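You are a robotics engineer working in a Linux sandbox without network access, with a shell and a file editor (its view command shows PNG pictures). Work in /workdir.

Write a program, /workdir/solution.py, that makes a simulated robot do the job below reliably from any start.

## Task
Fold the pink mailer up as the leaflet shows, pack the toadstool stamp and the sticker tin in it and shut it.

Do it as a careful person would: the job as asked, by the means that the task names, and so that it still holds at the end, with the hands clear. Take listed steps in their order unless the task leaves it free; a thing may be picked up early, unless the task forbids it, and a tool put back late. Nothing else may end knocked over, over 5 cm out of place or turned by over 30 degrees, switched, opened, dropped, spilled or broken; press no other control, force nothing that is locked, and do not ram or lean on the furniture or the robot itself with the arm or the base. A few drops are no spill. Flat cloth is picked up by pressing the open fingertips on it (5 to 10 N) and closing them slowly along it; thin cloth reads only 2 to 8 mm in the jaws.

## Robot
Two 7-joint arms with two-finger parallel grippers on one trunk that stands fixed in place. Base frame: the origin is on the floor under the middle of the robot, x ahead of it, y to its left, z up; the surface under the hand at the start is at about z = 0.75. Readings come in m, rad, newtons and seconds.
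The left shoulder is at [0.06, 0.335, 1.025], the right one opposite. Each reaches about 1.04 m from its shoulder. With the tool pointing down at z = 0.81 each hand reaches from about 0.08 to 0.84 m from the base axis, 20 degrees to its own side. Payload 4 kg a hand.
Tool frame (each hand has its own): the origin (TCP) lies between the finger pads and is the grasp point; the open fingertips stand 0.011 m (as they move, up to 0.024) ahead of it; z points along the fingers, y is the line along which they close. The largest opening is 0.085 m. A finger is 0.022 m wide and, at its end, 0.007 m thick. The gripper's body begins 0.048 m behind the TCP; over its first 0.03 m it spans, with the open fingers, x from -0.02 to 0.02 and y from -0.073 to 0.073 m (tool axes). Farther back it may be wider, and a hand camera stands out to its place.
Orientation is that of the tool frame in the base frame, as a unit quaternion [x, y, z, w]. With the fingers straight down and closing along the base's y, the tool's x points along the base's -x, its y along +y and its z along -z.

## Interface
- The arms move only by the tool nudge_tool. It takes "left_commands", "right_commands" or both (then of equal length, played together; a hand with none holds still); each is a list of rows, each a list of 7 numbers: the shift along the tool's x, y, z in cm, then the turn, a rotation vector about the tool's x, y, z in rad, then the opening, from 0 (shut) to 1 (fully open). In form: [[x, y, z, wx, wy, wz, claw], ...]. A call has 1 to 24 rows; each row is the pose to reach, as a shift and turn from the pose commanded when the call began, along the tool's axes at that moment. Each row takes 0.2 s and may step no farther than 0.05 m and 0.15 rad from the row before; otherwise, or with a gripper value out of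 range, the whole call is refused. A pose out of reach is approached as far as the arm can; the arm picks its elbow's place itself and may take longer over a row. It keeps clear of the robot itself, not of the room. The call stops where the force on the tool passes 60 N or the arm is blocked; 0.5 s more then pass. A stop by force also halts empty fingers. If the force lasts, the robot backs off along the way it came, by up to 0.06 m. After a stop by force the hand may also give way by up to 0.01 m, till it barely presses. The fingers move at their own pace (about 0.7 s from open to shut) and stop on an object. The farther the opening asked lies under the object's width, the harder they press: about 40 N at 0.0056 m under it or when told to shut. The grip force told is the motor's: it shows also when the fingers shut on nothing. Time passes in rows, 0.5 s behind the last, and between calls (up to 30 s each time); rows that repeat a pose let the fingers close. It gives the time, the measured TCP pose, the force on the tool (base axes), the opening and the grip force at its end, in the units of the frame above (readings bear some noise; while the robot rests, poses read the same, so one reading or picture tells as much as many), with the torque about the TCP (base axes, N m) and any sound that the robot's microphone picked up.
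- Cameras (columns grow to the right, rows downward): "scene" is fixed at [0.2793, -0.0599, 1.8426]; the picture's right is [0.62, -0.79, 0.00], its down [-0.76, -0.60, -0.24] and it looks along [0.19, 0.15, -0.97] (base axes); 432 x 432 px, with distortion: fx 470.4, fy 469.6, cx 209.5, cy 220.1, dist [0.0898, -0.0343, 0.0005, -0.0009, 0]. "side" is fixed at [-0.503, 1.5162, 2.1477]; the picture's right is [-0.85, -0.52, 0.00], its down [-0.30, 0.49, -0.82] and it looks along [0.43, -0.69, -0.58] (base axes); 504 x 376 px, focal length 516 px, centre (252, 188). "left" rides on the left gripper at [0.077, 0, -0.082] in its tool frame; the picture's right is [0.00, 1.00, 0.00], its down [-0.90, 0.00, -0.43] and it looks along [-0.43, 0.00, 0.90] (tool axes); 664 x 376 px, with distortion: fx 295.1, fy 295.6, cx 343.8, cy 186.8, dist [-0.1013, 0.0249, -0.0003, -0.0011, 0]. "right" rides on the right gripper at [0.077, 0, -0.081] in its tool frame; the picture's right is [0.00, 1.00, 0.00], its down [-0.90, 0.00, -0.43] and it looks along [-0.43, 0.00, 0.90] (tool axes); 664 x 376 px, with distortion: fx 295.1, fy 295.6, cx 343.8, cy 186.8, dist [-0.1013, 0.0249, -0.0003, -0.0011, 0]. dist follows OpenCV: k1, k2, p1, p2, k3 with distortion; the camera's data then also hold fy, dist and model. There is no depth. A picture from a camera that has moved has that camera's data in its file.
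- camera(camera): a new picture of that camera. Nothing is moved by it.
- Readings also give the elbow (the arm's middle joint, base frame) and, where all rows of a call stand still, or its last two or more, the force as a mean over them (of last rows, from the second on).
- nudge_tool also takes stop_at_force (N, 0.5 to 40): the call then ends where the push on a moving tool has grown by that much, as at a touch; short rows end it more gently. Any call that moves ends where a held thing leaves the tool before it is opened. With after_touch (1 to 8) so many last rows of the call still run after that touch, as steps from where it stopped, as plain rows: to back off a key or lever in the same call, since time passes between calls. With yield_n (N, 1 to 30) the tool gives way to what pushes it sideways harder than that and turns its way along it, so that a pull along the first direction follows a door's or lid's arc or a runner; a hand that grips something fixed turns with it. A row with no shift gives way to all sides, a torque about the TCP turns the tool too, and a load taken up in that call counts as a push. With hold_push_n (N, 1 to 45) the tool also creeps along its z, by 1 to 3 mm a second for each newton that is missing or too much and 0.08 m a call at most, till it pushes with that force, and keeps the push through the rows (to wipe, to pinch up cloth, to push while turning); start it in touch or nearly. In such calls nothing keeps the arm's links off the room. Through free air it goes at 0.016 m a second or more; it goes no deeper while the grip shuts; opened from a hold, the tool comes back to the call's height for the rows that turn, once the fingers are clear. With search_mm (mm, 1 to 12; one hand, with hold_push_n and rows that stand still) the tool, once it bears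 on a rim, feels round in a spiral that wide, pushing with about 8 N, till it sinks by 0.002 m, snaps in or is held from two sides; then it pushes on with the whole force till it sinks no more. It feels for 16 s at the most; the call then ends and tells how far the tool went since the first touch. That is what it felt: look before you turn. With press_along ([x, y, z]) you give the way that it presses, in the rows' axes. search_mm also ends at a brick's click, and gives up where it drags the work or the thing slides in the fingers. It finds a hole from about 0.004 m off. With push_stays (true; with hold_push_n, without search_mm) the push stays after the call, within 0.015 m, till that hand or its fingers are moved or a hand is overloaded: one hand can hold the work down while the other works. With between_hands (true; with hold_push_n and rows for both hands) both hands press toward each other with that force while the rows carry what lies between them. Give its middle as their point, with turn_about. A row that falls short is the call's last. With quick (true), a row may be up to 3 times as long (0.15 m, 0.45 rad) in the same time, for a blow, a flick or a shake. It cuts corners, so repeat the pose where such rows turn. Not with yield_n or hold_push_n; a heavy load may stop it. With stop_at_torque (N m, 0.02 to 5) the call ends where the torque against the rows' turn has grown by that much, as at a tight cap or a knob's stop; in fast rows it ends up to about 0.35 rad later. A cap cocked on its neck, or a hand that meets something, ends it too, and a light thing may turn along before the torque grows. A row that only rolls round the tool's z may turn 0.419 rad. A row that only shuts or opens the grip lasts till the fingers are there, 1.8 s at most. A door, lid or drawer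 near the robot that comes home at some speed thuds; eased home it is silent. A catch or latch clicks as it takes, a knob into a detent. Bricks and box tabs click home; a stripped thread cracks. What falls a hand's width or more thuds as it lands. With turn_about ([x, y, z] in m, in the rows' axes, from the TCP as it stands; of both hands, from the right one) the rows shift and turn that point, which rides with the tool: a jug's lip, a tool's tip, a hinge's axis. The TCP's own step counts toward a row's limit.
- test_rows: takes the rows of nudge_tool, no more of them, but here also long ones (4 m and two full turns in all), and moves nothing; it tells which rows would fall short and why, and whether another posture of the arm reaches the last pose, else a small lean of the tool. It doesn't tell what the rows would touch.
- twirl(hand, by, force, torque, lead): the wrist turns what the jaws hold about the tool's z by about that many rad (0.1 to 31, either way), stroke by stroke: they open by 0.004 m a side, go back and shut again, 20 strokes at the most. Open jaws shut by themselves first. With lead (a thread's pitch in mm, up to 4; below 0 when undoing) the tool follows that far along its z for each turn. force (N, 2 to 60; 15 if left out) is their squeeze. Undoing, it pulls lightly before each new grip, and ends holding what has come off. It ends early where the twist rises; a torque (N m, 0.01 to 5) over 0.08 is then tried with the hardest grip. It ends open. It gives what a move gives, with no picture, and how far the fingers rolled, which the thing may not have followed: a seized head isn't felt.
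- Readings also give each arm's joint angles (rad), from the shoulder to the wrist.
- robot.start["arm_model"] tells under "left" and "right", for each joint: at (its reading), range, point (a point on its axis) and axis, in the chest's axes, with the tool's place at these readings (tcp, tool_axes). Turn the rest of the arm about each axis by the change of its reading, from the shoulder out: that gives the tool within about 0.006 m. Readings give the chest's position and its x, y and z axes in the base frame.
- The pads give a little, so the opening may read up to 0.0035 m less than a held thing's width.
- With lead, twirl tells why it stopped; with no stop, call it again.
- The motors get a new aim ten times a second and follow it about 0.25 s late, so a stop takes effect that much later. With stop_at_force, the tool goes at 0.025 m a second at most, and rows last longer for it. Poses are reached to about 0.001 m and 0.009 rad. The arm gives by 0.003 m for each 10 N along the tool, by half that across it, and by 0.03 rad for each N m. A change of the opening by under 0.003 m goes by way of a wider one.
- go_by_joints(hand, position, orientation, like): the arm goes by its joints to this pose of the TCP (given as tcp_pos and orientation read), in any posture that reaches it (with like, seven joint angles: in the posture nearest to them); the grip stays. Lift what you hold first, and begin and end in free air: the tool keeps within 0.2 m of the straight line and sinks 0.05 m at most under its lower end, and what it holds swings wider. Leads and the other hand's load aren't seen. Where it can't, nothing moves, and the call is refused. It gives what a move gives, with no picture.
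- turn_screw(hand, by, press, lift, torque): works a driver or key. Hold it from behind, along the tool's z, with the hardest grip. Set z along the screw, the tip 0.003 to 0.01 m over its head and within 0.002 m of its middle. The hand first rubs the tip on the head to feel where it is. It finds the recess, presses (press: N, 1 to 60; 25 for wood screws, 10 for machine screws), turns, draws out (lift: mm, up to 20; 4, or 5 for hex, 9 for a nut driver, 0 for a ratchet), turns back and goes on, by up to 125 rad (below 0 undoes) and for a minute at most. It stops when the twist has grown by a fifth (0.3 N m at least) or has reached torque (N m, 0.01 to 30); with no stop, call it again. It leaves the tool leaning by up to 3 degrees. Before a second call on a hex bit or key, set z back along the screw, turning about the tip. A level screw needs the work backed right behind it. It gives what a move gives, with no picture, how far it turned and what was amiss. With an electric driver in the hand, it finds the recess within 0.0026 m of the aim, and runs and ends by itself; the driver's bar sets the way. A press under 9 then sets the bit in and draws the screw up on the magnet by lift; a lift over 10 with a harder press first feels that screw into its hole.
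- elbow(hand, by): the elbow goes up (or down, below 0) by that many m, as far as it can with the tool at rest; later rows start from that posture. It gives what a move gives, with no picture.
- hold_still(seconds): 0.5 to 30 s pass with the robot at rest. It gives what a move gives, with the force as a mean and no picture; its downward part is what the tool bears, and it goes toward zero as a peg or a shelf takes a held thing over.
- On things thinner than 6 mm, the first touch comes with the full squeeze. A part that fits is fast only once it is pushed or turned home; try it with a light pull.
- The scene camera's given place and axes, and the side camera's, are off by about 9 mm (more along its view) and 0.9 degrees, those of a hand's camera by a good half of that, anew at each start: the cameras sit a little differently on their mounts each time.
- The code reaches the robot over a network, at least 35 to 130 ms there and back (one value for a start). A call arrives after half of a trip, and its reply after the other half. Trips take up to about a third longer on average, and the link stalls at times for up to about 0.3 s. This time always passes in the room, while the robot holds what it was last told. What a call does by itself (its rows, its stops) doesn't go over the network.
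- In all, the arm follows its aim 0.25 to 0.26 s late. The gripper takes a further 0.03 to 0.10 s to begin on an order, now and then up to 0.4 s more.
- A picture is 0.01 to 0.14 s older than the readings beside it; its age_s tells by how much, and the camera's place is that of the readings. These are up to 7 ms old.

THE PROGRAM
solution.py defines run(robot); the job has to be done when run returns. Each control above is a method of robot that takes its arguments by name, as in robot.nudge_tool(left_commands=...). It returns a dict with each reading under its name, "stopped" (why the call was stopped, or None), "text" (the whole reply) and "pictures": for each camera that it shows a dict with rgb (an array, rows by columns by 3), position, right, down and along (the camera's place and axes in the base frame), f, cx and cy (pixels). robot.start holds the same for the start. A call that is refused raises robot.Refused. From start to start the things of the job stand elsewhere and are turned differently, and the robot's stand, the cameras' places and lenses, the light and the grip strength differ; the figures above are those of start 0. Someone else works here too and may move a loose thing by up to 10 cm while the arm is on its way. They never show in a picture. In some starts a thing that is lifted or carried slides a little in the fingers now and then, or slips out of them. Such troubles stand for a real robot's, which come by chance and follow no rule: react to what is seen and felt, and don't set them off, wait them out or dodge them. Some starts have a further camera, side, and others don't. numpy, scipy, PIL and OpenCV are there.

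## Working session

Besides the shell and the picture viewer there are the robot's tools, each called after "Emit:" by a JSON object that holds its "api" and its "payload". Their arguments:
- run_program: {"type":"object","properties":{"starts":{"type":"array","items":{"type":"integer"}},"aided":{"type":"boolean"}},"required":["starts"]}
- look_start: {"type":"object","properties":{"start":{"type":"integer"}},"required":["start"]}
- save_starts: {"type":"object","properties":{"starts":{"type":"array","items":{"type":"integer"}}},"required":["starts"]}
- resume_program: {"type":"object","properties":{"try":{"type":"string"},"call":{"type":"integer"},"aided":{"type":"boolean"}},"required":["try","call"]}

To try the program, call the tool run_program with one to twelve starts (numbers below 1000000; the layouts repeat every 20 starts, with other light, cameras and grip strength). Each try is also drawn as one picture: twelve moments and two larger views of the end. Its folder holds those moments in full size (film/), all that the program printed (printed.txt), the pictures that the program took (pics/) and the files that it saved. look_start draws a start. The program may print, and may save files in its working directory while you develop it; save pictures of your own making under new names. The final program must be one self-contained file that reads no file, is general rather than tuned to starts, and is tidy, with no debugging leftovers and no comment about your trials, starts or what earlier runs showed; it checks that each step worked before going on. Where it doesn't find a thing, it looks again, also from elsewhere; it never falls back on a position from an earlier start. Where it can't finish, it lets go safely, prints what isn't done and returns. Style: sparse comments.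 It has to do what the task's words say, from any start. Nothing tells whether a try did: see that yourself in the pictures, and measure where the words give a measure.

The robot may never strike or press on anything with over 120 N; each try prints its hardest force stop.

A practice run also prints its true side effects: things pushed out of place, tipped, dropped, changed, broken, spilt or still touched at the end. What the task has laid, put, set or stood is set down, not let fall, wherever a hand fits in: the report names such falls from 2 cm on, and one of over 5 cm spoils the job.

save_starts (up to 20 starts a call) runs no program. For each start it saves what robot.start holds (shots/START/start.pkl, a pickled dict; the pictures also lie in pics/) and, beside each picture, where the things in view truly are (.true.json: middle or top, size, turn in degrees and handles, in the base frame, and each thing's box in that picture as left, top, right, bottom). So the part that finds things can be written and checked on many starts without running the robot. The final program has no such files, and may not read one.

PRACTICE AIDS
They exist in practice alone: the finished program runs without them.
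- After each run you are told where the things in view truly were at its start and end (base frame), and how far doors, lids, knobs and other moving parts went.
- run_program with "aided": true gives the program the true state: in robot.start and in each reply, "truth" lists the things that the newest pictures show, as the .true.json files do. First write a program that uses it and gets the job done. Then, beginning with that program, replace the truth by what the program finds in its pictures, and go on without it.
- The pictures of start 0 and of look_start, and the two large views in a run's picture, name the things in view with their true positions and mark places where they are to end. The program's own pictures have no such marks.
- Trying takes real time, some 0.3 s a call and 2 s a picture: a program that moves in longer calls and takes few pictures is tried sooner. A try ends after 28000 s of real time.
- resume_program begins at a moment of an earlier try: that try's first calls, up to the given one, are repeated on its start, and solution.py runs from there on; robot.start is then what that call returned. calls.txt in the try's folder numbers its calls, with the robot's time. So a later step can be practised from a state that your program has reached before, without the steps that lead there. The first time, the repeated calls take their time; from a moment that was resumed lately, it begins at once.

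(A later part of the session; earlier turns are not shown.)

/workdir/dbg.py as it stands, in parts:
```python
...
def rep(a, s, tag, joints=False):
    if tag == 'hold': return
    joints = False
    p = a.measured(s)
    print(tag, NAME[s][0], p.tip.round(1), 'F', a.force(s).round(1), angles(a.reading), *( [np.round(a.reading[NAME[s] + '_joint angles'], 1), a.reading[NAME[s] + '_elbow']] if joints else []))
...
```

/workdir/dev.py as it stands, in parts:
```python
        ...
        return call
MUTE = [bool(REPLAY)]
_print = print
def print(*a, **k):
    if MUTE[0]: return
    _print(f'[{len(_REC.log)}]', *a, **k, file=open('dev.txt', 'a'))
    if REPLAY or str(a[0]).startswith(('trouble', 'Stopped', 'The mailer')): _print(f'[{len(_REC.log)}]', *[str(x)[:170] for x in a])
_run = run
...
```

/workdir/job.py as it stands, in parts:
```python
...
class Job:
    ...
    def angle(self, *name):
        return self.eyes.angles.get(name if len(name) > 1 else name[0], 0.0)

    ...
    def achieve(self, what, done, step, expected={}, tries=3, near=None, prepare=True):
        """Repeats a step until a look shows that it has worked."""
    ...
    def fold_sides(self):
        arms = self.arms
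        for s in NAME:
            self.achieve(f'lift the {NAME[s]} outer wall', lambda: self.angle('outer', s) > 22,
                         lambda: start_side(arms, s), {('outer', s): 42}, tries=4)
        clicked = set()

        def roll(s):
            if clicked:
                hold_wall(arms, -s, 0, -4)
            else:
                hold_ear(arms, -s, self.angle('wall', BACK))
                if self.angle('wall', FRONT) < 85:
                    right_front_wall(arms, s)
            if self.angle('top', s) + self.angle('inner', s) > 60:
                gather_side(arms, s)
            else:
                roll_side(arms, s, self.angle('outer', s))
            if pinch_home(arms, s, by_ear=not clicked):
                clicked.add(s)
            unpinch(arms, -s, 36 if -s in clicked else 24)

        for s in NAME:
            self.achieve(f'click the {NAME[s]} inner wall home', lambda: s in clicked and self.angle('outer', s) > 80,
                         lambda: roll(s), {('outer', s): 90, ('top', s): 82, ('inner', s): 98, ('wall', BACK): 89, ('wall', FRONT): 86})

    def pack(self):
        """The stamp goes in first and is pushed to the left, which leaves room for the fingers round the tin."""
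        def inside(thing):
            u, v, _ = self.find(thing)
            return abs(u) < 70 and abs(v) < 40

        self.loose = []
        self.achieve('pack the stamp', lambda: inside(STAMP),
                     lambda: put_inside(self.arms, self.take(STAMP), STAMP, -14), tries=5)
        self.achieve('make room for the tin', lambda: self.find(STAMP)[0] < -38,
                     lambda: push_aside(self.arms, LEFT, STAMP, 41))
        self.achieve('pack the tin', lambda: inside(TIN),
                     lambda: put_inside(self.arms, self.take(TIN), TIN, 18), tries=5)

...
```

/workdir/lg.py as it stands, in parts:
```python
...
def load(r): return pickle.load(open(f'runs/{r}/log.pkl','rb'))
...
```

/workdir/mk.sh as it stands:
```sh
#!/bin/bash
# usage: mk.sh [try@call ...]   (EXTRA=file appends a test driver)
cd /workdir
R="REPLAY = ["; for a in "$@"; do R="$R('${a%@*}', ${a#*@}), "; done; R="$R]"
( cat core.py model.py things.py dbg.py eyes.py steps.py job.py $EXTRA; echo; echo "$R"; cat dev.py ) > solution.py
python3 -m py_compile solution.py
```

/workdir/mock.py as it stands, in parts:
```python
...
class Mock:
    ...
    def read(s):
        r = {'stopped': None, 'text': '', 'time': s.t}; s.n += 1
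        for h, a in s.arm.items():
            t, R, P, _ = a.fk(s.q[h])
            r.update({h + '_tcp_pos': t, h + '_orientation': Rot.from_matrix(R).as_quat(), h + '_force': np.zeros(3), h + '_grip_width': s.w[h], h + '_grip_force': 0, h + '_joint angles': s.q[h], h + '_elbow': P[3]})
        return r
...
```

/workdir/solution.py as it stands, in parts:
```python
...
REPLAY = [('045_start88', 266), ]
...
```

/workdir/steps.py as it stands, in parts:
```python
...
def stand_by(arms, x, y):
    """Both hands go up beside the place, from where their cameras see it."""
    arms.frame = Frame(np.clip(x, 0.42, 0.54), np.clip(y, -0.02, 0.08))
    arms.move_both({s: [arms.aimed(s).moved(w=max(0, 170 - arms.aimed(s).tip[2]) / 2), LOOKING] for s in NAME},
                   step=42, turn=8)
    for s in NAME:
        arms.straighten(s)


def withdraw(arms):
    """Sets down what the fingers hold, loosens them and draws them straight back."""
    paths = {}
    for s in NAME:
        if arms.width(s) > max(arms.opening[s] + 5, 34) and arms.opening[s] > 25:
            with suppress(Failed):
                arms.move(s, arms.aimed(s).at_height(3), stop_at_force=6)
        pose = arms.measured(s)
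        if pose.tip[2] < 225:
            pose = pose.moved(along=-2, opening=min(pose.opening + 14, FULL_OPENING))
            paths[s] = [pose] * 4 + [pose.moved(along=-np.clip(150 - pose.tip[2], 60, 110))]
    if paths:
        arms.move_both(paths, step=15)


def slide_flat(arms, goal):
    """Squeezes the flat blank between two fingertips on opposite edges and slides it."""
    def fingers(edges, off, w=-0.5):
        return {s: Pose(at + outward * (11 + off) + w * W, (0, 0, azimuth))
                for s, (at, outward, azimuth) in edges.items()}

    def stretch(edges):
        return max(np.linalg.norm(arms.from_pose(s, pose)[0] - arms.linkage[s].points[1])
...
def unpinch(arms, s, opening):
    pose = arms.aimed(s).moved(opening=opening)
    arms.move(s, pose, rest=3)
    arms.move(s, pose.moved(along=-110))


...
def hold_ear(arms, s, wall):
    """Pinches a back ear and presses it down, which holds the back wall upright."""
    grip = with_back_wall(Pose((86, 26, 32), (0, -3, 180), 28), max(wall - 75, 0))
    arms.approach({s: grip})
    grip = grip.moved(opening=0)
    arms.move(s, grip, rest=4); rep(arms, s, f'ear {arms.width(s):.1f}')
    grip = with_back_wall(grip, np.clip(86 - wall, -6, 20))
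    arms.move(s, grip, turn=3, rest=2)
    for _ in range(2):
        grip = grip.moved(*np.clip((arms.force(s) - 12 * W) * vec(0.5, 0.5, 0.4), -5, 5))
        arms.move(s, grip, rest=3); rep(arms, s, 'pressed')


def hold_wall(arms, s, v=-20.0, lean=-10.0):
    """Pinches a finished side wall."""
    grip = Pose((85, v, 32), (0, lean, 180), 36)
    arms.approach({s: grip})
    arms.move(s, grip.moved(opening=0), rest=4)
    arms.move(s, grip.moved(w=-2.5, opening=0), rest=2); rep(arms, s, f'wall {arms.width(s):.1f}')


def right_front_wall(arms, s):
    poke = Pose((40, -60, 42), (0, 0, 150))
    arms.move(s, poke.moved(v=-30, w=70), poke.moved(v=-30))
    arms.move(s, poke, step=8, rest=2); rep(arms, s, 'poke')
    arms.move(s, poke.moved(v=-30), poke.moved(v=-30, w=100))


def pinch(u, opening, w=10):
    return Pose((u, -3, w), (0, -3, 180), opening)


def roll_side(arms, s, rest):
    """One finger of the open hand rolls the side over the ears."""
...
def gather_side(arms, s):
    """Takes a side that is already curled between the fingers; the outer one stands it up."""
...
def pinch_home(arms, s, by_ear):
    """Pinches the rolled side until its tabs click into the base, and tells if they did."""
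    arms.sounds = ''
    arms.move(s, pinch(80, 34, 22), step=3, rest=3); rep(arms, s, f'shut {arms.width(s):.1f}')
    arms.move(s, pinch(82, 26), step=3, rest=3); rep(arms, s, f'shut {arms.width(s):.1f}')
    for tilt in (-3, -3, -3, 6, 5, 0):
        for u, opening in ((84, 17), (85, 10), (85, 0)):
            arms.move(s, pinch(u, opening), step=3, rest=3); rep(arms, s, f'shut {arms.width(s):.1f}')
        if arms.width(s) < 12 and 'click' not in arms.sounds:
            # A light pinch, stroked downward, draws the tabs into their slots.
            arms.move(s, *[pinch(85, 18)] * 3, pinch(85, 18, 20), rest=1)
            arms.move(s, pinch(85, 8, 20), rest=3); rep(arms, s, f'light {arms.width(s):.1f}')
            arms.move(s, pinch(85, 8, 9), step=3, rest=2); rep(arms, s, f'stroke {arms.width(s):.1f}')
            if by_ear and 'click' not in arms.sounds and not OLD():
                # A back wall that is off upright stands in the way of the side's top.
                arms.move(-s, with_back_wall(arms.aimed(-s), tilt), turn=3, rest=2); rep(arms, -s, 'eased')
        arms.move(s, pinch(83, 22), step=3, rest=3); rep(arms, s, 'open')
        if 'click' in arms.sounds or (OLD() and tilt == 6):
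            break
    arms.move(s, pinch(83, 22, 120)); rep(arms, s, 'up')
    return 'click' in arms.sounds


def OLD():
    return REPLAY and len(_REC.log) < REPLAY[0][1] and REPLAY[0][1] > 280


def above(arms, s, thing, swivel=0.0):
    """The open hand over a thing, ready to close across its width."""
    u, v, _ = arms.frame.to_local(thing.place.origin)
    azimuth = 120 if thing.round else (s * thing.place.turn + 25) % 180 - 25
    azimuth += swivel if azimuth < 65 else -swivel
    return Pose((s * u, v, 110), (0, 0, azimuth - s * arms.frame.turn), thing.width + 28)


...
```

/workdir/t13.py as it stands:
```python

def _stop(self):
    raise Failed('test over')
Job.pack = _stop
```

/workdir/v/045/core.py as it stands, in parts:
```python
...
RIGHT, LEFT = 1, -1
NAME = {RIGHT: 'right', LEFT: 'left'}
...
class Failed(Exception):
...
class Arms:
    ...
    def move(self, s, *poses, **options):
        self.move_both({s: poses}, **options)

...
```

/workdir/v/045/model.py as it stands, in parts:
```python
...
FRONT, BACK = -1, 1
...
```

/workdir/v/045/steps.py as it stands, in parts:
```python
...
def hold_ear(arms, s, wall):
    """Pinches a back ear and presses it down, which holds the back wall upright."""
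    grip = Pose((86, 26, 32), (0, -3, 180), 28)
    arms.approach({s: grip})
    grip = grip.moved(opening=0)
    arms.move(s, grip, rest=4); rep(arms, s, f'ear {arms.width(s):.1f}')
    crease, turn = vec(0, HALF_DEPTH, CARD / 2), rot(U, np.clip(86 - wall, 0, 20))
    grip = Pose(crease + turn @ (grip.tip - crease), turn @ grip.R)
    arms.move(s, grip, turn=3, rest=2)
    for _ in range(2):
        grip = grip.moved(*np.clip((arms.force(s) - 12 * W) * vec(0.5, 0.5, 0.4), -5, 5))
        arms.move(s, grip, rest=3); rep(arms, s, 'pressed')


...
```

```bash
cd /workdir && python3 - <<'E'
import pickle
d=pickle.load(open('runs/046_start88/log.pkl','rb'))
for i in (266,267,268):
    n,k,r=d['log'][i-1]
    print(i,n,list(k)); print([x for x in r if x not in('truth',)]); print(r['text'][:400].replace('\n',' | '))
print([ (i+1,r.get('heard')) for i,(n,k,r) in enumerate(d['log']) if not isinstance(r,str) and 'click' in r['text']])
d=pickle.load(open('runs/045_start88/log.pkl','rb'))
print([ (i+1,r.get('heard')) for i,(n,k,r) in enumerate(d['log']) if not isinstance(r,str) and 'click' in r['text']])
d=pickle.load(open('runs/045_start87/log.pkl','rb'))
print([ (i+1,r.get('heard')) for i,(n,k,r) in enumerate(d['log']) if not isinstance(r,str) and 'click' in r['text']])
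E
grep -h "!!" runs/04[015]_start*/dev.txt runs/04[01]_start*/printed.txt 2>/dev/null | sed -E 's/^\[[0-9]+\] *//' | cut -c1-60 | sort | uniq -c | sort -rn | head; grep -n "click" runs/045_start88/dev.txt | cut -c1-150; grep -B3 -A3 "heard" runs/045_start88/dev.txt | cut -c1-170
```

```text
266 nudge_tool ['right_commands']
['stopped', 'text', 'time', 'left_tcp_pos', 'left_orientation', 'left_force', 'left_mean force', 'left_wrist_torque', 'left_grip_width', 'left_grip_force', 'left_joint angles', 'left_elbow', 'right_tcp_pos', 'right_orientation', 'right_force', 'right_mean force', 'right_wrist_torque', 'right_grip_width', 'right_grip_force', 'right_joint angles', 'right_elbow', "right joints allow a turn about the tool's z of", 'chest position', 'chest axes', 'pictures']
time: 518.9 | left_tcp_pos: [0.5326, 0.1572, 0.7953] | left_orientation: [-0.007, 0.992, 0.0, 0.126] | left_force: [1.0, 1.5, 4.4] | left_mean force: [1.33, 1.06, 4.5] | left_wrist_torque: [0.09, -0.06, 0.09] | left_grip_width: 0.0032 | left_grip_force: 15.7 | left_joint angles: [0.187, 0.693, -0.326, 1.887, 0.752, 0.463, 2.049] | left_elbow: [0.3236, 0.2867, 1.3523] | right_tcp_pos: [0.5154, -0.0164, 0.7874] | right_o
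267 nudge_tool ['left_commands']
['stopped', 'text', 'time', 'left_tcp_pos', 'left_orientation', 'left_force', 'left_mean force', 'left_wrist_torque', 'left_grip_width', 'left_grip_force', 'left_joint angles', 'left_elbow', 'right_tcp_pos', 'right_orientation', 'right_force', 'right_mean force', 'right_wrist_torque', 'right_grip_width', 'right_grip_force', 'right_joint angles', 'right_elbow', "left joints allow a turn about the tool's z of", 'chest position', 'chest axes', 'pictures']
time: 553.3 | left_tcp_pos: [0.5346, 0.1589, 0.7972] | left_orientation: [-0.008, 0.995, -0.002, 0.102] | left_force: [1.2, 1.7, 0.6] | left_mean force: [1.15, 1.01, 0.1] | left_wrist_torque: [0.06, 0.01, 0.08] | left_grip_width: 0.0028 | left_grip_force: 15.1 | left_joint angles: [0.126, 0.716, -0.398, 1.833, 0.689, 0.545, 2.138] | left_elbow: [0.3325, 0.3, 1.3433] | right_tcp_pos: [0.5163, -0.0139, 0.7865] | right_or
268 nudge_tool ['right_commands']
['stopped', 'text', 'time', 'left_tcp_pos', 'left_orientation', 'left_force', 'left_mean force', 'left_wrist_torque', 'left_grip_width', 'left_grip_force', 'left_joint angles', 'left_elbow', 'right_tcp_pos', 'right_orientation', 'right_force', 'right_mean force', 'right_wrist_torque', 'right_grip_width', 'right_grip_force', 'right_joint angles', 'right_elbow', "right joints allow a turn about the tool's z of", 'chest position', 'chest axes', 'pictures']
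time: 554.8 | left_tcp_pos: [0.5345, 0.158, 0.7975] | left_orientation: [-0.007, 0.995, -0.002, 0.102] | left_force: [0.1, -0.3, 0.3] | left_mean force: [0.09, -0.01, -0.12] | left_wrist_torque: [0.05, -0.02, 0.02] | left_grip_width: 0.0028 | left_grip_force: 15.3 | left_joint angles: [0.126, 0.716, -0.398, 1.833, 0.689, 0.545, 2.138] | left_elbow: [0.3346, 0.303, 1.3434] | right_tcp_pos: [0.5147, -0.012, 0.7842] | rig
[]
[]
[(270, 'click, click'), (300, 'click, click')]
     54 !! heard click, click
77:[239] > click the right inner wall home
113:[290] > click the right inner wall home
149:[342] > click the right inner wall home
187:[396] Stopped: could not click the right inner wall home. Not done: fold the side walls, pack the stamp and the tin, shut the lid.
```

```bash
cd /workdir && python3 - <<'E'
s=open('steps.py').read()
s=s.replace("np.clip(86 - wall, -6, 20)","np.clip(86 - wall, 0, 20)")
open('steps.py','w').write(s)
j=open('job.py').read()
a=j.index("        clicked = set()"); b=j.index("    def pack")
j=j[:a]+'''        for s in NAME:
            self.lock_side(s)

    def lock_side(self, s):
        """A side that is not locked springs back; without a click it is pinched a second time to be sure."""
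        arms, clicks = self.arms, []
        other_locked = self.angle('outer', -s) > 80

        def roll():
            if other_locked:
                hold_wall(arms, -s, 0, -4)
            else:
                hold_ear(arms, -s, self.angle('wall', BACK))
                if self.angle('wall', FRONT) < 85:
                    right_front_wall(arms, s)
            if self.angle('top', s) + self.angle('inner', s) > 60:
                gather_side(arms, s)
            else:
                roll_side(arms, s, self.angle('outer', s))
            clicks.append(pinch_home(arms, s, by_ear=not other_locked))
            unpinch(arms, -s, 36 if other_locked else 24)

        self.achieve(f'click the {NAME[s]} inner wall home', lambda: self.angle('outer', s) > 80 and (any(clicks) or len(clicks) > 1),
                     roll, {('outer', s): 90, ('top', s): 82, ('inner', s): 98, ('wall', BACK): 89, ('wall', FRONT): 86}, tries=4)

'''+j[b:]
open('job.py','w').write(j)
d=open('dev.py').read()
d=d.replace("if REPLAY or str(a[0])","if (REPLAY and ECHO) or str(a[0])").replace("MUTE = [","ECHO = False\nMUTE = [")
open('dev.py','w').write(d)
E
grep -n "unpinch(arms, -s" v/045/job.py; EXTRA=t13.py ./mk.sh 045_start88@251
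```

```text
175:            unpinch(arms, -s, 36 if -s in clicked else 24)
```

Emit:
{"api": "resume_program", "payload": {"try": "045_start88", "call": 251, "aided": true}}

```text
start 88: the program ran to its end; ended at 609 s after 50 calls; force stops 0; side effects: none; picture: runs/047_start88/film.png
truly, at the start (base frame, m): pink mailer middle [0.47, 0.014, 0.751], turned -59.0 degrees; toadstool stamp middle [0.463, 0.25, 0.759], turned -178.0 degrees; pink mailer inside top [0.473, 0.017, 0.753], turned -59.0 degrees; sticker tin middle [0.489, -0.268, 0.758], turned -115.0 degrees; pink mailer left back ear middle [0.484, 0.149, 0.751], turned to 0.0 degrees (shut 90.0, open 0.0); pink mailer left lid wing middle [0.561, 0.184, 0.751], turned to 0.0 degrees (shut 90.0, open 0.0); pink mailer left inner wall middle [0.376, 0.172, 0.751], turned to 0.0 degrees (shut 90.0, open 0.0); pink mailer left wall top middle [0.393, 0.144, 0.751], turned to 0.0 degrees (shut 90.0, open 0.0); pink mailer left outer wall middle [0.409, 0.116, 0.751], turned to -0.0 degrees (shut 90.0, open 0.0); pink mailer right inner wall middle [0.564, -0.143, 0.751], turned to 0.0 degrees (shut 90.0, open 0.0); pink mailer right front ear middle [0.455, -0.12, 0.751], turned to -0.0 degrees (shut 90.0, open 0.0); pink mailer right wall top middle [0.547, -0.115, 0.751], turned to 0.0 degrees (shut 90.0, open 0.0); pink mailer lid middle [0.611, 0.099, 0.751], turned to -0.0 degrees (shut 90.0, open 0.0); pink mailer back wall middle [0.541, 0.057, 0.751], turned to -0.0 degrees (shut 90.0, open 0.0); pink mailer right outer wall middle [0.53, -0.087, 0.751], turned to -0.0 degrees (shut 90.0, open 0.0); pink mailer tuck flap middle [0.678, 0.139, 0.751], turned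 to -0.0 degrees (shut 90.0, open 0.0)
truly, at the end (base frame, m): pink mailer middle [0.522, 0.07, 0.751], turned -86.0 degrees; toadstool stamp middle [0.463, 0.42, 0.759], turned -177.0 degrees; pink mailer inside top [0.526, 0.071, 0.753], turned -86.0 degrees; sticker tin middle [0.488, -0.354, 0.758], turned -115.0 degrees; pink mailer left lid wing middle [0.571, 0.172, 0.863], turned to 0.0 degrees (shut 90.0, open 0.0); pink mailer right lid wing middle [0.583, -0.025, 0.863], turned to 0.0 degrees (shut 90.0, open 0.0); pink mailer tuck flap middle [0.577, 0.074, 0.94], turned to 1.0 degrees (shut 90.0, open 0.0); pink mailer right wall top middle [0.528, -0.015, 0.811], turned to 81.0 degrees (shut 90.0, open 0.0); pink mailer left wall top middle [0.517, 0.155, 0.811], turned to 81.1 degrees (shut 90.0, open 0.0); pink mailer right outer wall middle [0.528, -0.018, 0.781], turned to 89.6 degrees (shut 90.0, open 0.0); pink mailer left outer wall middle [0.517, 0.159, 0.781], turned to 89.6 degrees (shut 90.0, open 0.0); pink mailer left back ear middle [0.548, 0.157, 0.78], turned to 89.5 degrees (shut 90.0, open 0.0); pink mailer right inner wall middle [0.527, -0.011, 0.783], turned to 98.2 degrees (shut 90.0, open 0.0); pink mailer left inner wall middle [0.517, 0.152, 0.783], turned to 98.1 degrees (shut 90.0, open 0.0); pink mailer right front ear middle [0.496, -0.017, 0.781], turned to 89.4 degrees (shut 90.0, open 0.0); pink mailer right back ear middle [0.558, -0.013, 0.78], turned to 89.5 degrees (shut 90.0, open 0.0)
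truly, parts that move: pink mailer left back ear turns from 90 (shut) to 0 (open) degrees: 0 at the start, -33.8 to 169.2 on the way, 89.5 at the end; pink mailer left lid wing turns from 90 (shut) to 0 (open) degrees: 0 at the start, 0 to 0 on the way, 0 at the end; pink mailer left inner wall turns from 90 (shut) to 0 (open) degrees: 0 at the start, 0 to 106 on the way, 98.1 at the end; pink mailer left wall top turns from 90 (shut) to 0 (open) degrees: 0 at the start, -0.9 to 99 on the way, 81.1 at the end; pink mailer left outer wall turns from 90 (shut) to 0 (open) degrees: -0 at the start, -0.1 to 90.4 on the way, 89.6 at the end; pink mailer right inner wall turns from 90 (shut) to 0 (open) degrees: 0 at the start, 0 to 109.4 on the way, 98.2 at the end; pink mailer right front ear turns from 90 (shut) to 0 (open) degrees: -0 at the start, -41 to 170.8 on the way, 89.4 at the end; pink mailer right wall top turns from 90 (shut) to 0 (open) degrees: 0 at the start, -0.8 to 99.1 on the way, 81 at the end
replay ('045_start88', 251) 6.200000000000062
[301] Stopped: test over. Not done: pack the stamp and the tin, shut the lid.
END 522,70 4 t0 bw=89 fw=87 lbe=90 lfe=89 liw=98 low=90 lwt=81 rbe=90 rfe=89 riw=98 row=90 rwt=81 tf=1
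```

```bash
cd /workdir && sed -E 's/ (lfe|tf)=-?[0-9]+//g' runs/047_start88/dev.txt | head -24 | cut -c1-170
```

```text
[252] 92 r [125.   -3.6 103. ] F [ 0.3 -0.1  0.1] 523,69 4 t1 bw=91 lbe=86 liw=1 low=40 lwt=1 rfe=90 riw=4 row=90 rwt=5
[253] 96 r [82.  -2.9 54. ] F [0.2 0.7 1.6] 523,69 4 t0 lbe=86 liw=1 low=40 lwt=1 rbe=90 rfe=90 riw=11 row=90 rwt=83
[254] 144 r [87.8 -3.  19. ] F [-1.5  0.6  1.1] 523,69 4 t0 bw=91 lbe=86 liw=1 low=40 lwt=1 rbe=90 rfe=90 riw=42 row=90 rwt=99
[255] shut 34.2 r [79.6 -2.5 21.8] F [-1.2 -0.7  1.2] 523,68 5 t0 fw=87 lbe=86 liw=1 low=37 lwt=1 rbe=90 rfe=90 riw=52 row=90 rwt=99
[256] shut 27.9 r [79.6 -2.2 13.2] F [-2.2 -1.5  6.6] 523,68 5 t0 fw=87 lbe=86 liw=1 low=37 lwt=1 rbe=90 rfe=90 riw=60 row=90 rwt=99
[257] shut 24.4 r [81.4 -2.1 13.6] F [-2.7 -0.7  5. ] 523,68 5 t0 fw=87 lbe=86 liw=1 low=37 lwt=1 rbe=89 rfe=89 riw=73 row=89 rwt=90
[258] shut 20.3 r [83.1 -2.1 14.1] F [-2.1 -1.2  6.1] 523,68 5 t0 fw=87 lbe=86 liw=1 low=37 lwt=1 rbe=89 rfe=89 riw=87 row=89 rwt=81
[259] shut 20.0 r [83.3 -2.1 14.1] F [-0.3 -2.1  7.4] 523,68 5 t0 fw=87 lbe=86 liw=1 low=37 lwt=1 rbe=89 rfe=89 riw=89 row=89 rwt=80
[260] open r [83.  -2.1  9.7] F [-0.7  0.2  0.3] 523,68 5 t0 fw=87 lbe=86 liw=1 low=37 lwt=1 rbe=89 rfe=89 riw=89 row=89 rwt=80
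[261] shut 19.3 r [83.6 -2.3 10.7] F [-0.7 -0.8  0.3] 523,68 4 t0 fw=87 lbe=86 liw=1 low=37 lwt=1 rbe=89 rfe=89 riw=95 row=89 rwt=76
[262] shut 12.3 r [85.7 -2.9 10.3] F [ 1.9 -1.4  0.7] 523,69 4 t0 fw=87 lbe=87 liw=1 low=37 lwt=1 rbe=90 rfe=90 riw=109 row=90 rwt=70
[263] shut 10.0 r [85.1 -3.1 10.2] F [ 2.2 -2.4  2.1] 523,71 4 t0 fw=87 lbe=87 liw=1 low=37 lwt=1 rbe=90 rfe=90 riw=109 row=90 rwt=71
[265] light 10.6 r [85.2 -2.6 19.1] F [ 0.7 -1.6  0.1] 523,71 4 t0 lbe=87 liw=1 low=37 lwt=1 rbe=90 rfe=90 riw=106 row=90 rwt=74
[266] stroke 10.6 r [85.2 -1.4 12.7] F [ 1.9 -1.2  7.3] 522,71 4 t0 fw=87 lbe=87 liw=1 low=37 lwt=1 rbe=90 rfe=90 riw=102 row=90 rwt=78
[267]   !! heard click, click
[267] eased l [88.1 22.5 23.2] F [1.7 0.9 3.8] 522,71 4 t0 bw=89 lbe=87 liw=1 low=37 lwt=1 rbe=90 rfe=90 riw=100 row=90 rwt=80
[268] open r [83.1 -2.9  9.4] F [-0.3 -0.2  0.1] 522,70 4 t0 fw=87 lbe=87 liw=1 low=37 lwt=1 rbe=90 rfe=89 riw=99 row=90 rwt=80
[269] up r [ 83.3  -2.9 119.6] F [ 0.1  0.8 -0.5] 522,70 4 t0 bw=89 lbe=87 liw=1 low=37 lwt=1 riw=99 row=90 rwt=80
[275] SEEN 522,70 3 wall-=87 wall+=89 ear+-=93 ear++=86 outer+=89 top+=85 inner+=101 ear--=92 ear-+=89 outer-=38 0.999
[275] > click the left inner wall home
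[281] wall 9.7 r [85.   0.4 31.2] F [ 0.7 -0.7  3.9] 523,70 4 t0 bw=89 fw=87 lbe=87 rbe=90 rfe=90 riw=100 row=90 rwt=81
[283] 92 l [125.3  -3.  102.1] F [ 0.2  0.3 -0.1] 523,70 4 t0 fw=87 liw=4 low=90 lwt=5 rbe=90 rfe=90 riw=100 row=90 rwt=81
[284] 96 l [81.5 -2.1 53.7] F [0.2 0.2 1.5] 523,70 4 t0 lbe=90 liw=10 low=90 lwt=84 rbe=90 rfe=90 riw=100 row=90 rwt=81
[285] 144 l [86.6 -2.9 19.2] F [-1.3  0.2  0.7] 523,70 4 t0 lbe=90 liw=43 low=90 lwt=99 rbe=90 rfe=90 riw=100 row=90 rwt=81
```

```bash
cd /workdir && EXTRA=t13.py ./mk.sh 045_start88@290
```

```text
(no output)
```

Emit:
{"api": "resume_program", "payload": {"try": "045_start88", "call": 290, "aided": true}}

```text
start 88: the program ran to its end; ended at 754 s after 100 calls; force stops 0; side effects: none; picture: runs/048_start88/film.png
truly, at the start (base frame, m): pink mailer middle [0.47, 0.014, 0.751], turned -59.0 degrees; toadstool stamp middle [0.463, 0.25, 0.759], turned -178.0 degrees; pink mailer inside top [0.473, 0.017, 0.753], turned -59.0 degrees; sticker tin middle [0.489, -0.268, 0.758], turned -115.0 degrees; pink mailer left back ear middle [0.484, 0.149, 0.751], turned to 0.0 degrees (shut 90.0, open 0.0); pink mailer left lid wing middle [0.561, 0.184, 0.751], turned to 0.0 degrees (shut 90.0, open 0.0); pink mailer left inner wall middle [0.376, 0.172, 0.751], turned to 0.0 degrees (shut 90.0, open 0.0); pink mailer left wall top middle [0.393, 0.144, 0.751], turned to 0.0 degrees (shut 90.0, open 0.0); pink mailer left outer wall middle [0.409, 0.116, 0.751], turned to -0.0 degrees (shut 90.0, open 0.0); pink mailer right inner wall middle [0.564, -0.143, 0.751], turned to 0.0 degrees (shut 90.0, open 0.0); pink mailer right front ear middle [0.455, -0.12, 0.751],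 turned to -0.0 degrees (shut 90.0, open 0.0); pink mailer right wall top middle [0.547, -0.115, 0.751], turned to 0.0 degrees (shut 90.0, open 0.0); pink mailer lid middle [0.611, 0.099, 0.751], turned to -0.0 degrees (shut 90.0, open 0.0); pink mailer back wall middle [0.541, 0.057, 0.751], turned to -0.0 degrees (shut 90.0, open 0.0); pink mailer right outer wall middle [0.53, -0.087, 0.751], turned to -0.0 degrees (shut 90.0, open 0.0); pink mailer tuck flap middle [0.678, 0.139, 0.751], turned to -0.0 degrees (shut 90.0, open 0.0)
truly, at the end (base frame, m): pink mailer middle [0.518, 0.072, 0.751], turned -88.0 degrees; toadstool stamp middle [0.463, 0.42, 0.759], turned -177.0 degrees; pink mailer inside top [0.522, 0.073, 0.753], turned -88.0 degrees; sticker tin middle [0.488, -0.354, 0.758], turned -115.0 degrees; pink mailer left lid wing middle [0.565, 0.173, 0.863], turned to -0.7 degrees (shut 90.0, open 0.0); pink mailer right lid wing middle [0.572, -0.024, 0.863], turned to 0.0 degrees (shut 90.0, open 0.0); pink mailer tuck flap middle [0.566, 0.074, 0.94], turned to 0.9 degrees (shut 90.0, open 0.0); pink mailer left wall top middle [0.515, 0.158, 0.811], turned to 81.4 degrees (shut 90.0, open 0.0); pink mailer right wall top middle [0.521, -0.013, 0.811], turned to 86.1 degrees (shut 90.0, open 0.0); pink mailer left outer wall middle [0.515, 0.161, 0.781], turned to 89.6 degrees (shut 90.0, open 0.0); pink mailer right outer wall middle [0.521, -0.016, 0.781], turned to 89.5 degrees (shut 90.0, open 0.0); pink mailer left back ear middle [0.544, 0.159, 0.779], turned to 89.5 degrees (shut 90.0, open 0.0); pink mailer left inner wall middle [0.515, 0.154, 0.783], turned to 97.8 degrees (shut 90.0, open 0.0); pink mailer lid middle [0.569, 0.074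, 0.862], turned to 0.2 degrees (shut 90.0, open 0.0); pink mailer right inner wall middle [0.521, -0.009, 0.782], turned to 93.1 degrees (shut 90.0, open 0.0); pink mailer right back ear middle [0.55, -0.012, 0.779], turned to 89.5 degrees (shut 90.0, open 0.0)
truly, parts that move: pink mailer left back ear turns from 90 (shut) to 0 (open) degrees: 0 at the start, 0 to 89.9 on the way, 89.5 at the end; pink mailer left lid wing turns from 90 (shut) to 0 (open) degrees: 0 at the start, -0.7 to 0 on the way, -0.7 at the end; pink mailer left inner wall turns from 90 (shut) to 0 (open) degrees: 0 at the start, 0 to 99.1 on the way, 97.8 at the end; pink mailer left wall top turns from 90 (shut) to 0 (open) degrees: 0 at the start, 0 to 99.1 on the way, 81.4 at the end; pink mailer left outer wall turns from 90 (shut) to 0 (open) degrees: -0 at the start, -0 to 90.4 on the way, 89.6 at the end; pink mailer right inner wall turns from 90 (shut) to 0 (open) degrees: 0 at the start, 0 to 98.2 on the way, 93.1 at the end; pink mailer right front ear turns from 90 (shut) to 0 (open) degrees: -0 at the start, -0 to 89.6 on the way, 89.5 at the end; pink mailer right wall top turns from 90 (shut) to 0 (open) degrees: 0 at the start, 0 to 86.3 on the way, 86.1 at the end
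replay ('045_start88', 290) 16.744589
[292] trouble when trying to click the right inner wall home: the mailer seems to have been moved
[390] Stopped: test over. Not done: pack the stamp and the tin, shut the lid.
END 518,72 2 t0 bw=91 fw=87 lbe=90 lfe=90 liw=98 low=90 lwt=81 rbe=90 rfe=90 riw=93 row=90 rwt=86
```

```bash
cd /workdir && sed -E 's/ (lfe|tf|liw|lwt|low)=-?[0-9]+//g' runs/048_start88/dev.txt | head -40 | cut -c1-170
```

```text
[290] SEEN 520,68 2 wall-=86 wall+=86 ear+-=93 ear++=86 outer+=50 top+=50 inner+=103 ear--=92 ear-+=89 outer-=38 1.000
[290] > click the right inner wall home
[292] trouble when trying to click the right inner wall home: the mailer seems to have been moved
[297] SEEN 518,70 1 wall-=86 wall+=91 ear+-=93 ear++=86 outer+=89 top+=84 inner+=98 ear--=92 ear-+=89 outer-=36 0.999
[297] > click the right inner wall home
[300] ear 2.6 l [86.1 17.  20.2] F [-0.1  0.1 -0.2] 519,71 2 t0 bw=91 fw=87 lbe=89 rbe=90 riw=95 rwt=84
[302] pressed l [85.6 17.4 20.2] F [ 1.3 -1.9  8. ] 520,70 3 t0 bw=91 fw=87 lbe=89 rbe=90 riw=95 rwt=84
[303] pressed l [85.5 17.4 20.1] F [ 1.2 -2.1 10.9] 520,70 3 t0 bw=91 fw=87 lbe=89 rbe=90 riw=95 rwt=84
[304] over r [88.9 -1.1 60.1] F [ 0.5 -0.2  0.7] 520,70 3 t0 lbe=89 rbe=90 rfe=89 riw=95 row=90 rwt=84
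[305] down r [88.5 -2.2 23.6] F [-0.2 -0.4  0. ] 520,70 3 t0 bw=91 lbe=89 rbe=90 rfe=89 riw=95 row=90 rwt=84
[306] stood r [49.9 -1.2 23.3] F [-0.7  0.1  0. ] 520,70 2 t0 bw=91 fw=87 lbe=89 rbe=90 rfe=89 riw=95 row=90 rwt=84
[307] gap 70.2 r [57.8 -0.1 25. ] F [ 0.  -0.3  0.1] 520,70 2 t0 bw=91 fw=87 lbe=89 rbe=90 rfe=89 riw=95 row=90 rwt=84
[308] gap 54.3 r [64.6 -0.5 24.2] F [-0.1 -0.1  0.1] 520,70 2 t0 fw=87 lbe=89 rbe=90 rfe=89 riw=95 row=90 rwt=84
[309] gap 45.1 r [69.2 -0.2 24. ] F [0.3 0.  0.1] 520,70 2 t0 fw=87 lbe=89 rbe=90 rfe=89 riw=95 row=90 rwt=84
[310] shut 34.1 r [80.3 -0.7 21.7] F [ 0.2 -0.2 -0.2] 520,70 2 t0 lbe=89 rbe=90 rfe=89 riw=95 row=90 rwt=84
[311] shut 26.2 r [82.4 -0.8 10.6] F [-0.2  0.3 -0.1] 520,70 2 t0 fw=87 lbe=89 rbe=90 rfe=89 riw=95 row=90 rwt=84
[312] shut 16.6 r [84.6 -0.9 10.7] F [-0.1 -0.1  0.3] 520,70 2 t0 lbe=89 rbe=90 rfe=89 riw=95 row=90 rwt=84
[313] shut 10.8 r [85.4 -1.2 10.7] F [ 0.6  0.4 -0.2] 520,70 2 t0 lbe=89 rbe=90 rfe=90 riw=96 row=90 rwt=84
[314] shut 9.6 r [85.7 -1.9 10.5] F [ 0.8 -2.5  2. ] 520,70 2 t0 lbe=89 rbe=90 rfe=90 riw=96 row=90 rwt=84
[316] light 9.9 r [85.6 -1.7 20.4] F [ 1.7 -0.6 -0.3] 520,70 2 t0 lbe=89 rbe=90 rfe=90 riw=96 row=90 rwt=84
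[317] stroke 9.9 r [85.2  0.2 12.5] F [ 2.7 -0.7  4.7] 520,70 2 t0 lbe=89 rbe=90 rfe=90 riw=96 row=90 rwt=84
[318] eased l [85.6 18.1 19.8] F [-0.  -0.5  6.2] 520,71 2 t0 lbe=89 rbe=90 rfe=90 riw=96 row=90 rwt=84
[319] open r [83.5 -1.3  9.7] F [-0.1  0.3 -0.1] 520,71 2 t0 bw=91 lbe=89 rbe=90 rfe=90 riw=95 row=90 rwt=84
[320] shut 17.3 r [84.3 -1.5  9.5] F [-0.2  0.2  0.2] 520,71 2 t0 bw=91 lbe=89 rbe=90 rfe=90 riw=95 row=90 rwt=84
[321] shut 10.9 r [84.8 -1.8  9.5] F [-1.5  0.4 -0. ] 520,71 2 t0 bw=91 lbe=90 rbe=90 rfe=90 riw=95 row=90 rwt=84
[322] shut 9.9 r [84.9 -2.2  9.4] F [-0.5 -1.3 -0.1] 520,71 2 t0 bw=91 lbe=90 rbe=90 rfe=90 riw=96 row=90 rwt=84
[324] light 9.7 r [84.8 -1.8 19.5] F [-0.7 -0.  -0. ] 520,71 2 t0 lbe=90 rbe=90 rfe=90 riw=96 row=90 rwt=85
[325] stroke 9.7 r [84.7 -0.5 12.6] F [-0.   0.4  4.8] 520,71 2 t0 lbe=90 rbe=90 rfe=90 riw=96 row=90 rwt=85
[326] eased l [85.5 17.9 19.6] F [-0.4  0.3  3.6] 520,71 1 t0 lbe=90 rbe=90 rfe=90 riw=96 row=90 rwt=85
[327] open r [83.3 -1.4 10.1] F [-0.1  0.1  0.1] 520,71 1 t0 bw=91 lbe=90 rbe=90 rfe=90 riw=95 row=90 rwt=85
[328] shut 17.4 r [84.4 -1.3  9.7] F [ 0.3 -0.3  0. ] 520,71 1 t0 bw=91 lbe=90 rbe=90 rfe=90 riw=95 row=90 rwt=85
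[329] shut 10.8 r [84.6 -0.5  9.8] F [-1.   0.3 -0.2] 520,71 2 t0 bw=91 lbe=89 rbe=90 rfe=90 riw=95 row=90 rwt=85
[330] shut 9.8 r [84.8 -0.9  9.7] F [-0.3 -0.8  0.1] 520,71 2 t0 bw=91 lbe=89 rbe=90 rfe=90 riw=96 row=90 rwt=85
[332] light 9.6 r [84.7 -1.1 19.9] F [ 0.2 -0.3 -0. ] 520,71 2 t0 lbe=90 rbe=90 rfe=90 riw=96 row=90 rwt=85
[333] stroke 9.6 r [84.7  0.4 12.6] F [ 0.7 -0.8  4.9] 520,71 2 t0 lbe=90 rbe=90 rfe=90 riw=95 row=90 rwt=85
[334] eased l [85.9 19.2 20.8] F [0.2 1.5 2.6] 520,71 1 t0 bw=89 lbe=90 rbe=90 rfe=90 riw=95 row=90 rwt=85
[335] open r [82.6 -0.9 10.9] F [-0.1 -0.1 -0.1] 520,71 1 t0 bw=89 lbe=90 rbe=90 rfe=89 riw=94 row=90 rwt=85
[336] shut 17.2 r [83.4 -1.1 11. ] F [0.  0.  0.2] 520,71 1 t0 bw=89 lbe=90 rbe=90 rfe=89 riw=94 row=90 rwt=85
[337] shut 10.3 r [84.3 -1.1 10.6] F [-0.9 -0.  -0. ] 520,71 2 t0 bw=89 lbe=90 rbe=90 rfe=89 riw=94 row=90 rwt=85
[338] shut 9.6 r [84.6 -1.6 10.4] F [-0.5 -0.2 -0.1] 519,71 1 t0 bw=89 lbe=90 rbe=90 rfe=89 riw=95 row=90 rwt=85
```

```bash
cd /workdir && python3 - <<'E'
s=open('steps.py').read()
s=s.replace(" and not OLD():",":").replace(" or (OLD() and tilt == 6)","")
a=s.index("def OLD():"); b=s.index("def above")
s=s[:a]+s[b:]
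open('steps.py','w').write(s)
E
cat > t14.py <<'E'

def _stop(self):
    raise Failed('test over')
Job.pack = _stop
_ph = pinch_home
_spoilt = set()
def pinch_home(arms, s, by_ear):
    if s in _spoilt:
        return _ph(arms, s, by_ear)
    _spoilt.add(s)
    arms.move(s, pinch(80, 34, 22), step=3, rest=3)
    if s == RIGHT:
        arms.move(s, pinch(82, 26), step=3, rest=3)
        arms.move(s, pinch(84, 17), step=3, rest=3); rep(arms, s, 'spoil')
        arms.move(s, pinch(84, 12), step=3, rest=3); rep(arms, s, 'spoil')
    arms.move(s, pinch(80, 34), step=3, rest=3)
    arms.move(s, pinch(80, 34, 120)); rep(arms, s, 'spoilt')
    return False
E
EXTRA=t14.py ./mk.sh 045_start88@251
```

```text
(no output)
```

Emit:
{"api": "resume_program", "payload": {"try": "045_start88", "call": 251, "aided": true}}

```text
start 88: the program ran to its end; ended at 683 s after 71 calls; force stops 0; side effects: mailer right front ear is still touched; mailer right side is still touched; mailer right roll is still touched; mailer right inner is still touched; picture: runs/049_start88/film.png
truly, at the start (base frame, m): pink mailer middle [0.47, 0.014, 0.751], turned -59.0 degrees; toadstool stamp middle [0.463, 0.25, 0.759], turned -178.0 degrees; pink mailer inside top [0.473, 0.017, 0.753], turned -59.0 degrees; sticker tin middle [0.489, -0.268, 0.758], turned -115.0 degrees; pink mailer left back ear middle [0.484, 0.149, 0.751], turned to 0.0 degrees (shut 90.0, open 0.0); pink mailer left lid wing middle [0.561, 0.184, 0.751], turned to 0.0 degrees (shut 90.0, open 0.0); pink mailer left inner wall middle [0.376, 0.172, 0.751], turned to 0.0 degrees (shut 90.0, open 0.0); pink mailer left wall top middle [0.393, 0.144, 0.751], turned to 0.0 degrees (shut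 90.0, open 0.0); pink mailer left outer wall middle [0.409, 0.116, 0.751], turned to -0.0 degrees (shut 90.0, open 0.0); pink mailer right inner wall middle [0.564, -0.143, 0.751], turned to 0.0 degrees (shut 90.0, open 0.0); pink mailer right front ear middle [0.455, -0.12, 0.751], turned to -0.0 degrees (shut 90.0, open 0.0); pink mailer right wall top middle [0.547, -0.115, 0.751], turned to 0.0 degrees (shut 90.0, open 0.0); pink mailer lid middle [0.611, 0.099, 0.751], turned to -0.0 degrees (shut 90.0, open 0.0); pink mailer back wall middle [0.541, 0.057, 0.751], turned to -0.0 degrees (shut 90.0, open 0.0); pink mailer right outer wall middle [0.53, -0.087, 0.751], turned to -0.0 degrees (shut 90.0, open 0.0); pink mailer tuck flap middle [0.678, 0.139, 0.751], turned to -0.0 degrees (shut 90.0, open 0.0)
truly, at the end (base frame, m): pink mailer middle [0.48, -0.143, 0.914], turned -82.0 degrees; toadstool stamp middle [0.463, 0.42, 0.759], turned -177.0 degrees; pink mailer inside top [0.484, -0.143, 0.913], turned -82.0 degrees; sticker tin middle [0.488, -0.354, 0.758], turned -115.0 degrees; pink mailer right inner wall middle [0.505, -0.209, 1.03], turned to 122.2 degrees (shut 90.0, open 0.0); pink mailer right outer wall middle [0.493, -0.218, 1.004], turned to 8.6 degrees (shut 90.0, open 0.0); pink mailer right front ear middle [0.469, -0.178, 1.014], turned to 61.2 degrees (shut 90.0, open 0.0); pink mailer right wall top middle [0.498, -0.236, 1.031], turned to 4.6 degrees (shut 90.0, open 0.0); pink mailer right back ear middle [0.537, -0.186, 0.984], turned to 87.6 degrees (shut 90.0, open 0.0); pink mailer right lid wing middle [0.61, -0.154, 1.02], turned to 0.2 degrees (shut 90.0, open 0.0); pink mailer front wall middle [0.442, -0.109, 0.949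], turned to 86.7 degrees (shut 90.0, open 0.0); pink mailer back wall middle [0.548, -0.138, 0.91], turned to 73.3 degrees (shut 90.0, open 0.0); pink mailer lid middle [0.601, -0.089, 0.947], turned to -0.1 degrees (shut 90.0, open 0.0); pink mailer left front ear middle [0.455, -0.057, 0.878], turned to 87.4 degrees (shut 90.0, open 0.0); pink mailer left back ear middle [0.521, -0.069, 0.853], turned to 78.0 degrees (shut 90.0, open 0.0); pink mailer tuck flap middle [0.651, -0.042, 0.983], turned to 0.9 degrees (shut 90.0, open 0.0)
truly, parts that move: pink mailer left back ear turns from 90 (shut) to 0 (open) degrees: 0 at the start, 0 to 89.7 on the way, 78 at the end; pink mailer left lid wing turns from 90 (shut) to 0 (open) degrees: 0 at the start, 0 to 0 on the way, 0 at the end; pink mailer left inner wall turns from 90 (shut) to 0 (open) degrees: 0 at the start, 0 to 1.3 on the way, 1.3 at the end; pink mailer left wall top turns from 90 (shut) to 0 (open) degrees: 0 at the start, 0 to 2 on the way, 1.2 at the end; pink mailer left outer wall turns from 90 (shut) to 0 (open) degrees: -0 at the start, -0 to 40.2 on the way, 37.4 at the end; pink mailer right inner wall turns from 90 (shut) to 0 (open) degrees: 0 at the start, 0 to 122.3 on the way, 122.2 at the end; pink mailer right front ear turns from 90 (shut) to 0 (open) degrees: -0 at the start, -0 to 90 on the way, 61.2 at the end; pink mailer right wall top turns from 90 (shut) to 0 (open) degrees: 0 at the start, 0 to 99.2 on the way, 4.6 at the end
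replay ('045_start88', 251) 6.200000000000062
[322] Stopped: the mailer cannot be made out. Not done: fold the side walls, pack the stamp and the tin, shut the lid.
END 480,-143 8 t54 bw=73 fw=87 lbe=78 lfe=87 liw=1 low=37 lwt=1 rbe=88 rfe=61 riw=122 row=9 rwt=5
```

```bash
cd /workdir && sed -E 's/ (lfe|tf|rbe|rfe|lbe)=-?[0-9]+//g; s/ ear..=[0-9]+//g' runs/049_start88/dev.txt | head -70 | cut -c1-150
```

```text
[252] 92 r [125.   -3.6 103. ] F [ 0.3 -0.1  0.1] 523,69 4 t1 bw=91 liw=1 low=40 lwt=1 riw=4 row=90 rwt=5
[253] 96 r [82.  -2.8 54.3] F [0.  0.5 1.6] 523,69 4 t0 liw=1 low=40 lwt=1 riw=11 row=90 rwt=83
[254] 144 r [87.4 -2.  19.1] F [-1.1  0.5  1.5] 523,69 4 t0 bw=91 liw=1 low=40 lwt=1 riw=41 row=90 rwt=99
[257] spoil r [82.  -2.3 13.2] F [-2.1 -1.   5.2] 523,68 5 t0 fw=87 liw=1 low=37 lwt=1 riw=79 row=89 rwt=86
[258] spoil r [85.2 -2.  13.2] F [ 1.1 -2.1  6.9] 523,69 5 t0 fw=87 liw=1 low=37 lwt=1 riw=103 row=90 rwt=71
[260] spoilt r [ 79.1  -2.8 118.1] F [0.2 0.3 0. ] 523,69 4 t0 bw=91 liw=1 low=37 lwt=1 riw=102 rwt=72
[266] SEEN 523,69 4 wall-=87 wall+=91 outer+=88 top+=90 inner+=96 outer-=37 0.999
[266] > click the right inner wall home
[271] ear 2.9 l [86.1 19.8 24. ] F [ 0.  -0.2  0.1] 526,68 6 t0 bw=91 fw=87 liw=1 low=37 lwt=1 riw=101 rwt=72
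[273] pressed l [85.9 19.8 23.1] F [ 1.2 -1.2  7.9] 526,68 6 t0 bw=92 fw=87 liw=1 low=37 lwt=1
[274] pressed l [85.9 19.6 22.7] F [ 0.4 -2.7  9.3] 526,68 6 t0 bw=93 fw=87 liw=1 low=37 lwt=1
[275] over r [87.9 -4.6 60.5] F [-0.4 -0.5  0.7] 526,68 6 t0 liw=1 low=37 lwt=1 riw=59 row=51 rwt=56
[276] down r [87.6 -3.3 24. ] F [ 0.1 -0.3  0.5] 526,68 6 t0 bw=93 liw=1 low=37 lwt=1 riw=59 row=51 rwt=56
[277] stood r [54.2 -2.2 23.5] F [ 7.5 -2.8  2.5] 526,71 6 t0 fw=87 liw=1 low=37 lwt=1 riw=62 row=81 rwt=50
[278] gap 70.8 r [58.7 -3.4 23.7] F [ 3.4 -1.1  0.4] 526,73 5 t0 fw=87 liw=1 low=37 lwt=1 riw=62 row=82 rwt=50
[279] gap 61.0 r [64.9 -3.1 23.8] F [ 0.  -0.2 -2.2] 525,71 5 t1 fw=87 liw=1 low=37 lwt=1 riw=68 row=82 rwt=46
[280] gap 57.0 r [70.3 -2.7 26. ] F [-0.2  0.3 -1.6] 525,68 5 t1 fw=87 liw=1 low=37 lwt=1 riw=101 row=81 rwt=15
[281] shut 55.9 r [77.2 -3.  25.2] F [-4.9  2.2 -1.8] 525,65 5 t2 fw=87 liw=1 low=37 lwt=1 riw=111 row=77 rwt=10
[282] shut 55.6 r [78.  -2.  20.1] F [-2.  -1.5  8.4] 525,65 6 t0 fw=87 liw=1 low=37 lwt=1 riw=116 row=78 rwt=5
[283] shut 55.6 r [78.  -1.9 19.9] F [-5.1 -0.7  8.5] 525,65 6 t0 fw=87 liw=1 low=37 lwt=1 riw=115 row=78 rwt=6
[284] shut 55.6 r [77.9 -1.8 19.8] F [-7.9  0.7  6.2] 525,65 6 t0 fw=87 liw=1 low=37 lwt=1 riw=114 row=78 rwt=7
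[285] shut 55.6 r [77.9 -1.8 19.8] F [-8.   0.7  6.2] 525,65 6 t0 fw=87 liw=1 low=37 lwt=1 riw=114 row=78 rwt=7
[286] open r [78.  -1.8 19.8] F [-5.3 -0.6  6.9] 525,65 6 t0 fw=87 liw=1 low=37 lwt=1 riw=114 row=78 rwt=7
[287] shut 55.6 r [78.  -1.8 19.8] F [-6.7  0.1  6.8] 525,65 6 t0 fw=87 liw=1 low=37 lwt=1 riw=114 row=78 rwt=7
[288] shut 55.6 r [78.1 -1.8 19.8] F [-8.1  1.1  6.3] 525,65 6 t0 fw=87 liw=1 low=37 lwt=1 riw=114 row=78 rwt=7
[289] shut 55.6 r [78.  -1.8 19.8] F [-8.   0.9  6.5] 525,65 6 t0 fw=87 liw=1 low=37 lwt=1 riw=114 row=78 rwt=7
[290] open r [78.1 -1.9 19.7] F [-5.4 -0.5  7.3] 525,65 6 t0 fw=87 liw=1 low=37 lwt=1 riw=114 row=78 rwt=7
[291] shut 55.6 r [78.1 -1.9 19.7] F [-6.9  0.1  6.9] 525,65 6 t0 fw=87 liw=1 low=37 lwt=1 riw=114 row=78 rwt=7
[292] shut 55.6 r [78.1 -1.9 19.7] F [-6.5  0.3  6.6] 525,65 6 t0 fw=87 liw=1 low=37 lwt=1 riw=114 row=78 rwt=7
[293] shut 55.6 r [78.2 -1.9 19.7] F [-6.8  1.9  6.6] 525,65 6 t0 fw=87 liw=1 low=37 lwt=1 riw=114 row=78 rwt=7
[294] open r [78.2 -1.9 19.7] F [-5.2  1.6  6.8] 525,65 6 t0 fw=87 liw=1 low=37 lwt=1 riw=114 row=78 rwt=7
[295] shut 55.6 r [78.2 -1.9 19.7] F [-6.8  0.4  6.8] 525,65 6 t0 fw=87 liw=1 low=37 lwt=1 riw=114 row=78 rwt=7
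[296] shut 55.6 r [78.1 -1.9 19.6] F [-7.7  0.8  6.4] 525,65 6 t0 fw=87 liw=1 low=37 lwt=1 riw=114 row=78 rwt=7
[297] shut 55.6 r [78.2 -1.9 19.6] F [-8.   1.   6.4] 525,65 6 t0 fw=87 liw=1 low=37 lwt=1 riw=114 row=78 rwt=7
[298] open r [78.2 -1.9 19.6] F [-5.2 -0.1  7.4] 525,65 6 t0 fw=87 liw=1 low=37 lwt=1 riw=114 row=78 rwt=8
[299] shut 55.6 r [78.2 -1.9 19.6] F [-5.3 -0.2  6.9] 525,65 6 t0 fw=87 liw=1 low=37 lwt=1 riw=114 row=78 rwt=8
[300] shut 55.6 r [78.3 -1.9 19.6] F [-7.8  0.7  6.5] 525,65 6 t0 fw=87 liw=1 low=37 lwt=1 riw=114 row=78 rwt=8
[301] shut 55.6 r [78.3 -1.9 19.6] F [-8.   1.   6.6] 525,65 6 t0 fw=87 liw=1 low=37 lwt=1 riw=114 row=78 rwt=8
[302] open r [78.4 -2.1 19.4] F [-5.4 -0.1  7.3] 525,65 6 t0 fw=87 liw=1 low=37 lwt=1 riw=114 row=78 rwt=8
[303] shut 55.6 r [78.5 -2.1 19.4] F [-5.4 -0.1  7.2] 525,65 6 t0 fw=87 liw=1 low=37 lwt=1 riw=114 row=78 rwt=8
[304] shut 55.6 r [78.4 -2.1 19.4] F [-7.1  0.7  5.3] 525,65 6 t0 fw=87 liw=1 low=37 lwt=1 riw=113 row=78 rwt=8
[305] shut 55.6 r [78.5 -2.1 19.4] F [-6.5  0.2  7. ] 525,65 6 t0 fw=87 liw=1 low=37 lwt=1 riw=113 row=78 rwt=8
[306] open r [78.6 -2.1 19.4] F [-5.8  1.5  6.7] 525,65 6 t0 fw=87 liw=1 low=37 lwt=1 riw=113 row=78 rwt=8
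[307] up r [ 80.   -5.1 121.5] F [-5.8 -0.7 -6.2] 524,52 5 t34 bw=88 liw=1 low=31 lwt=2 riw=117 row=40 rwt=6
[322] Stopped: the mailer cannot be made out. Not done: fold the side walls, pack the stamp and the tin, shut the lid.
```

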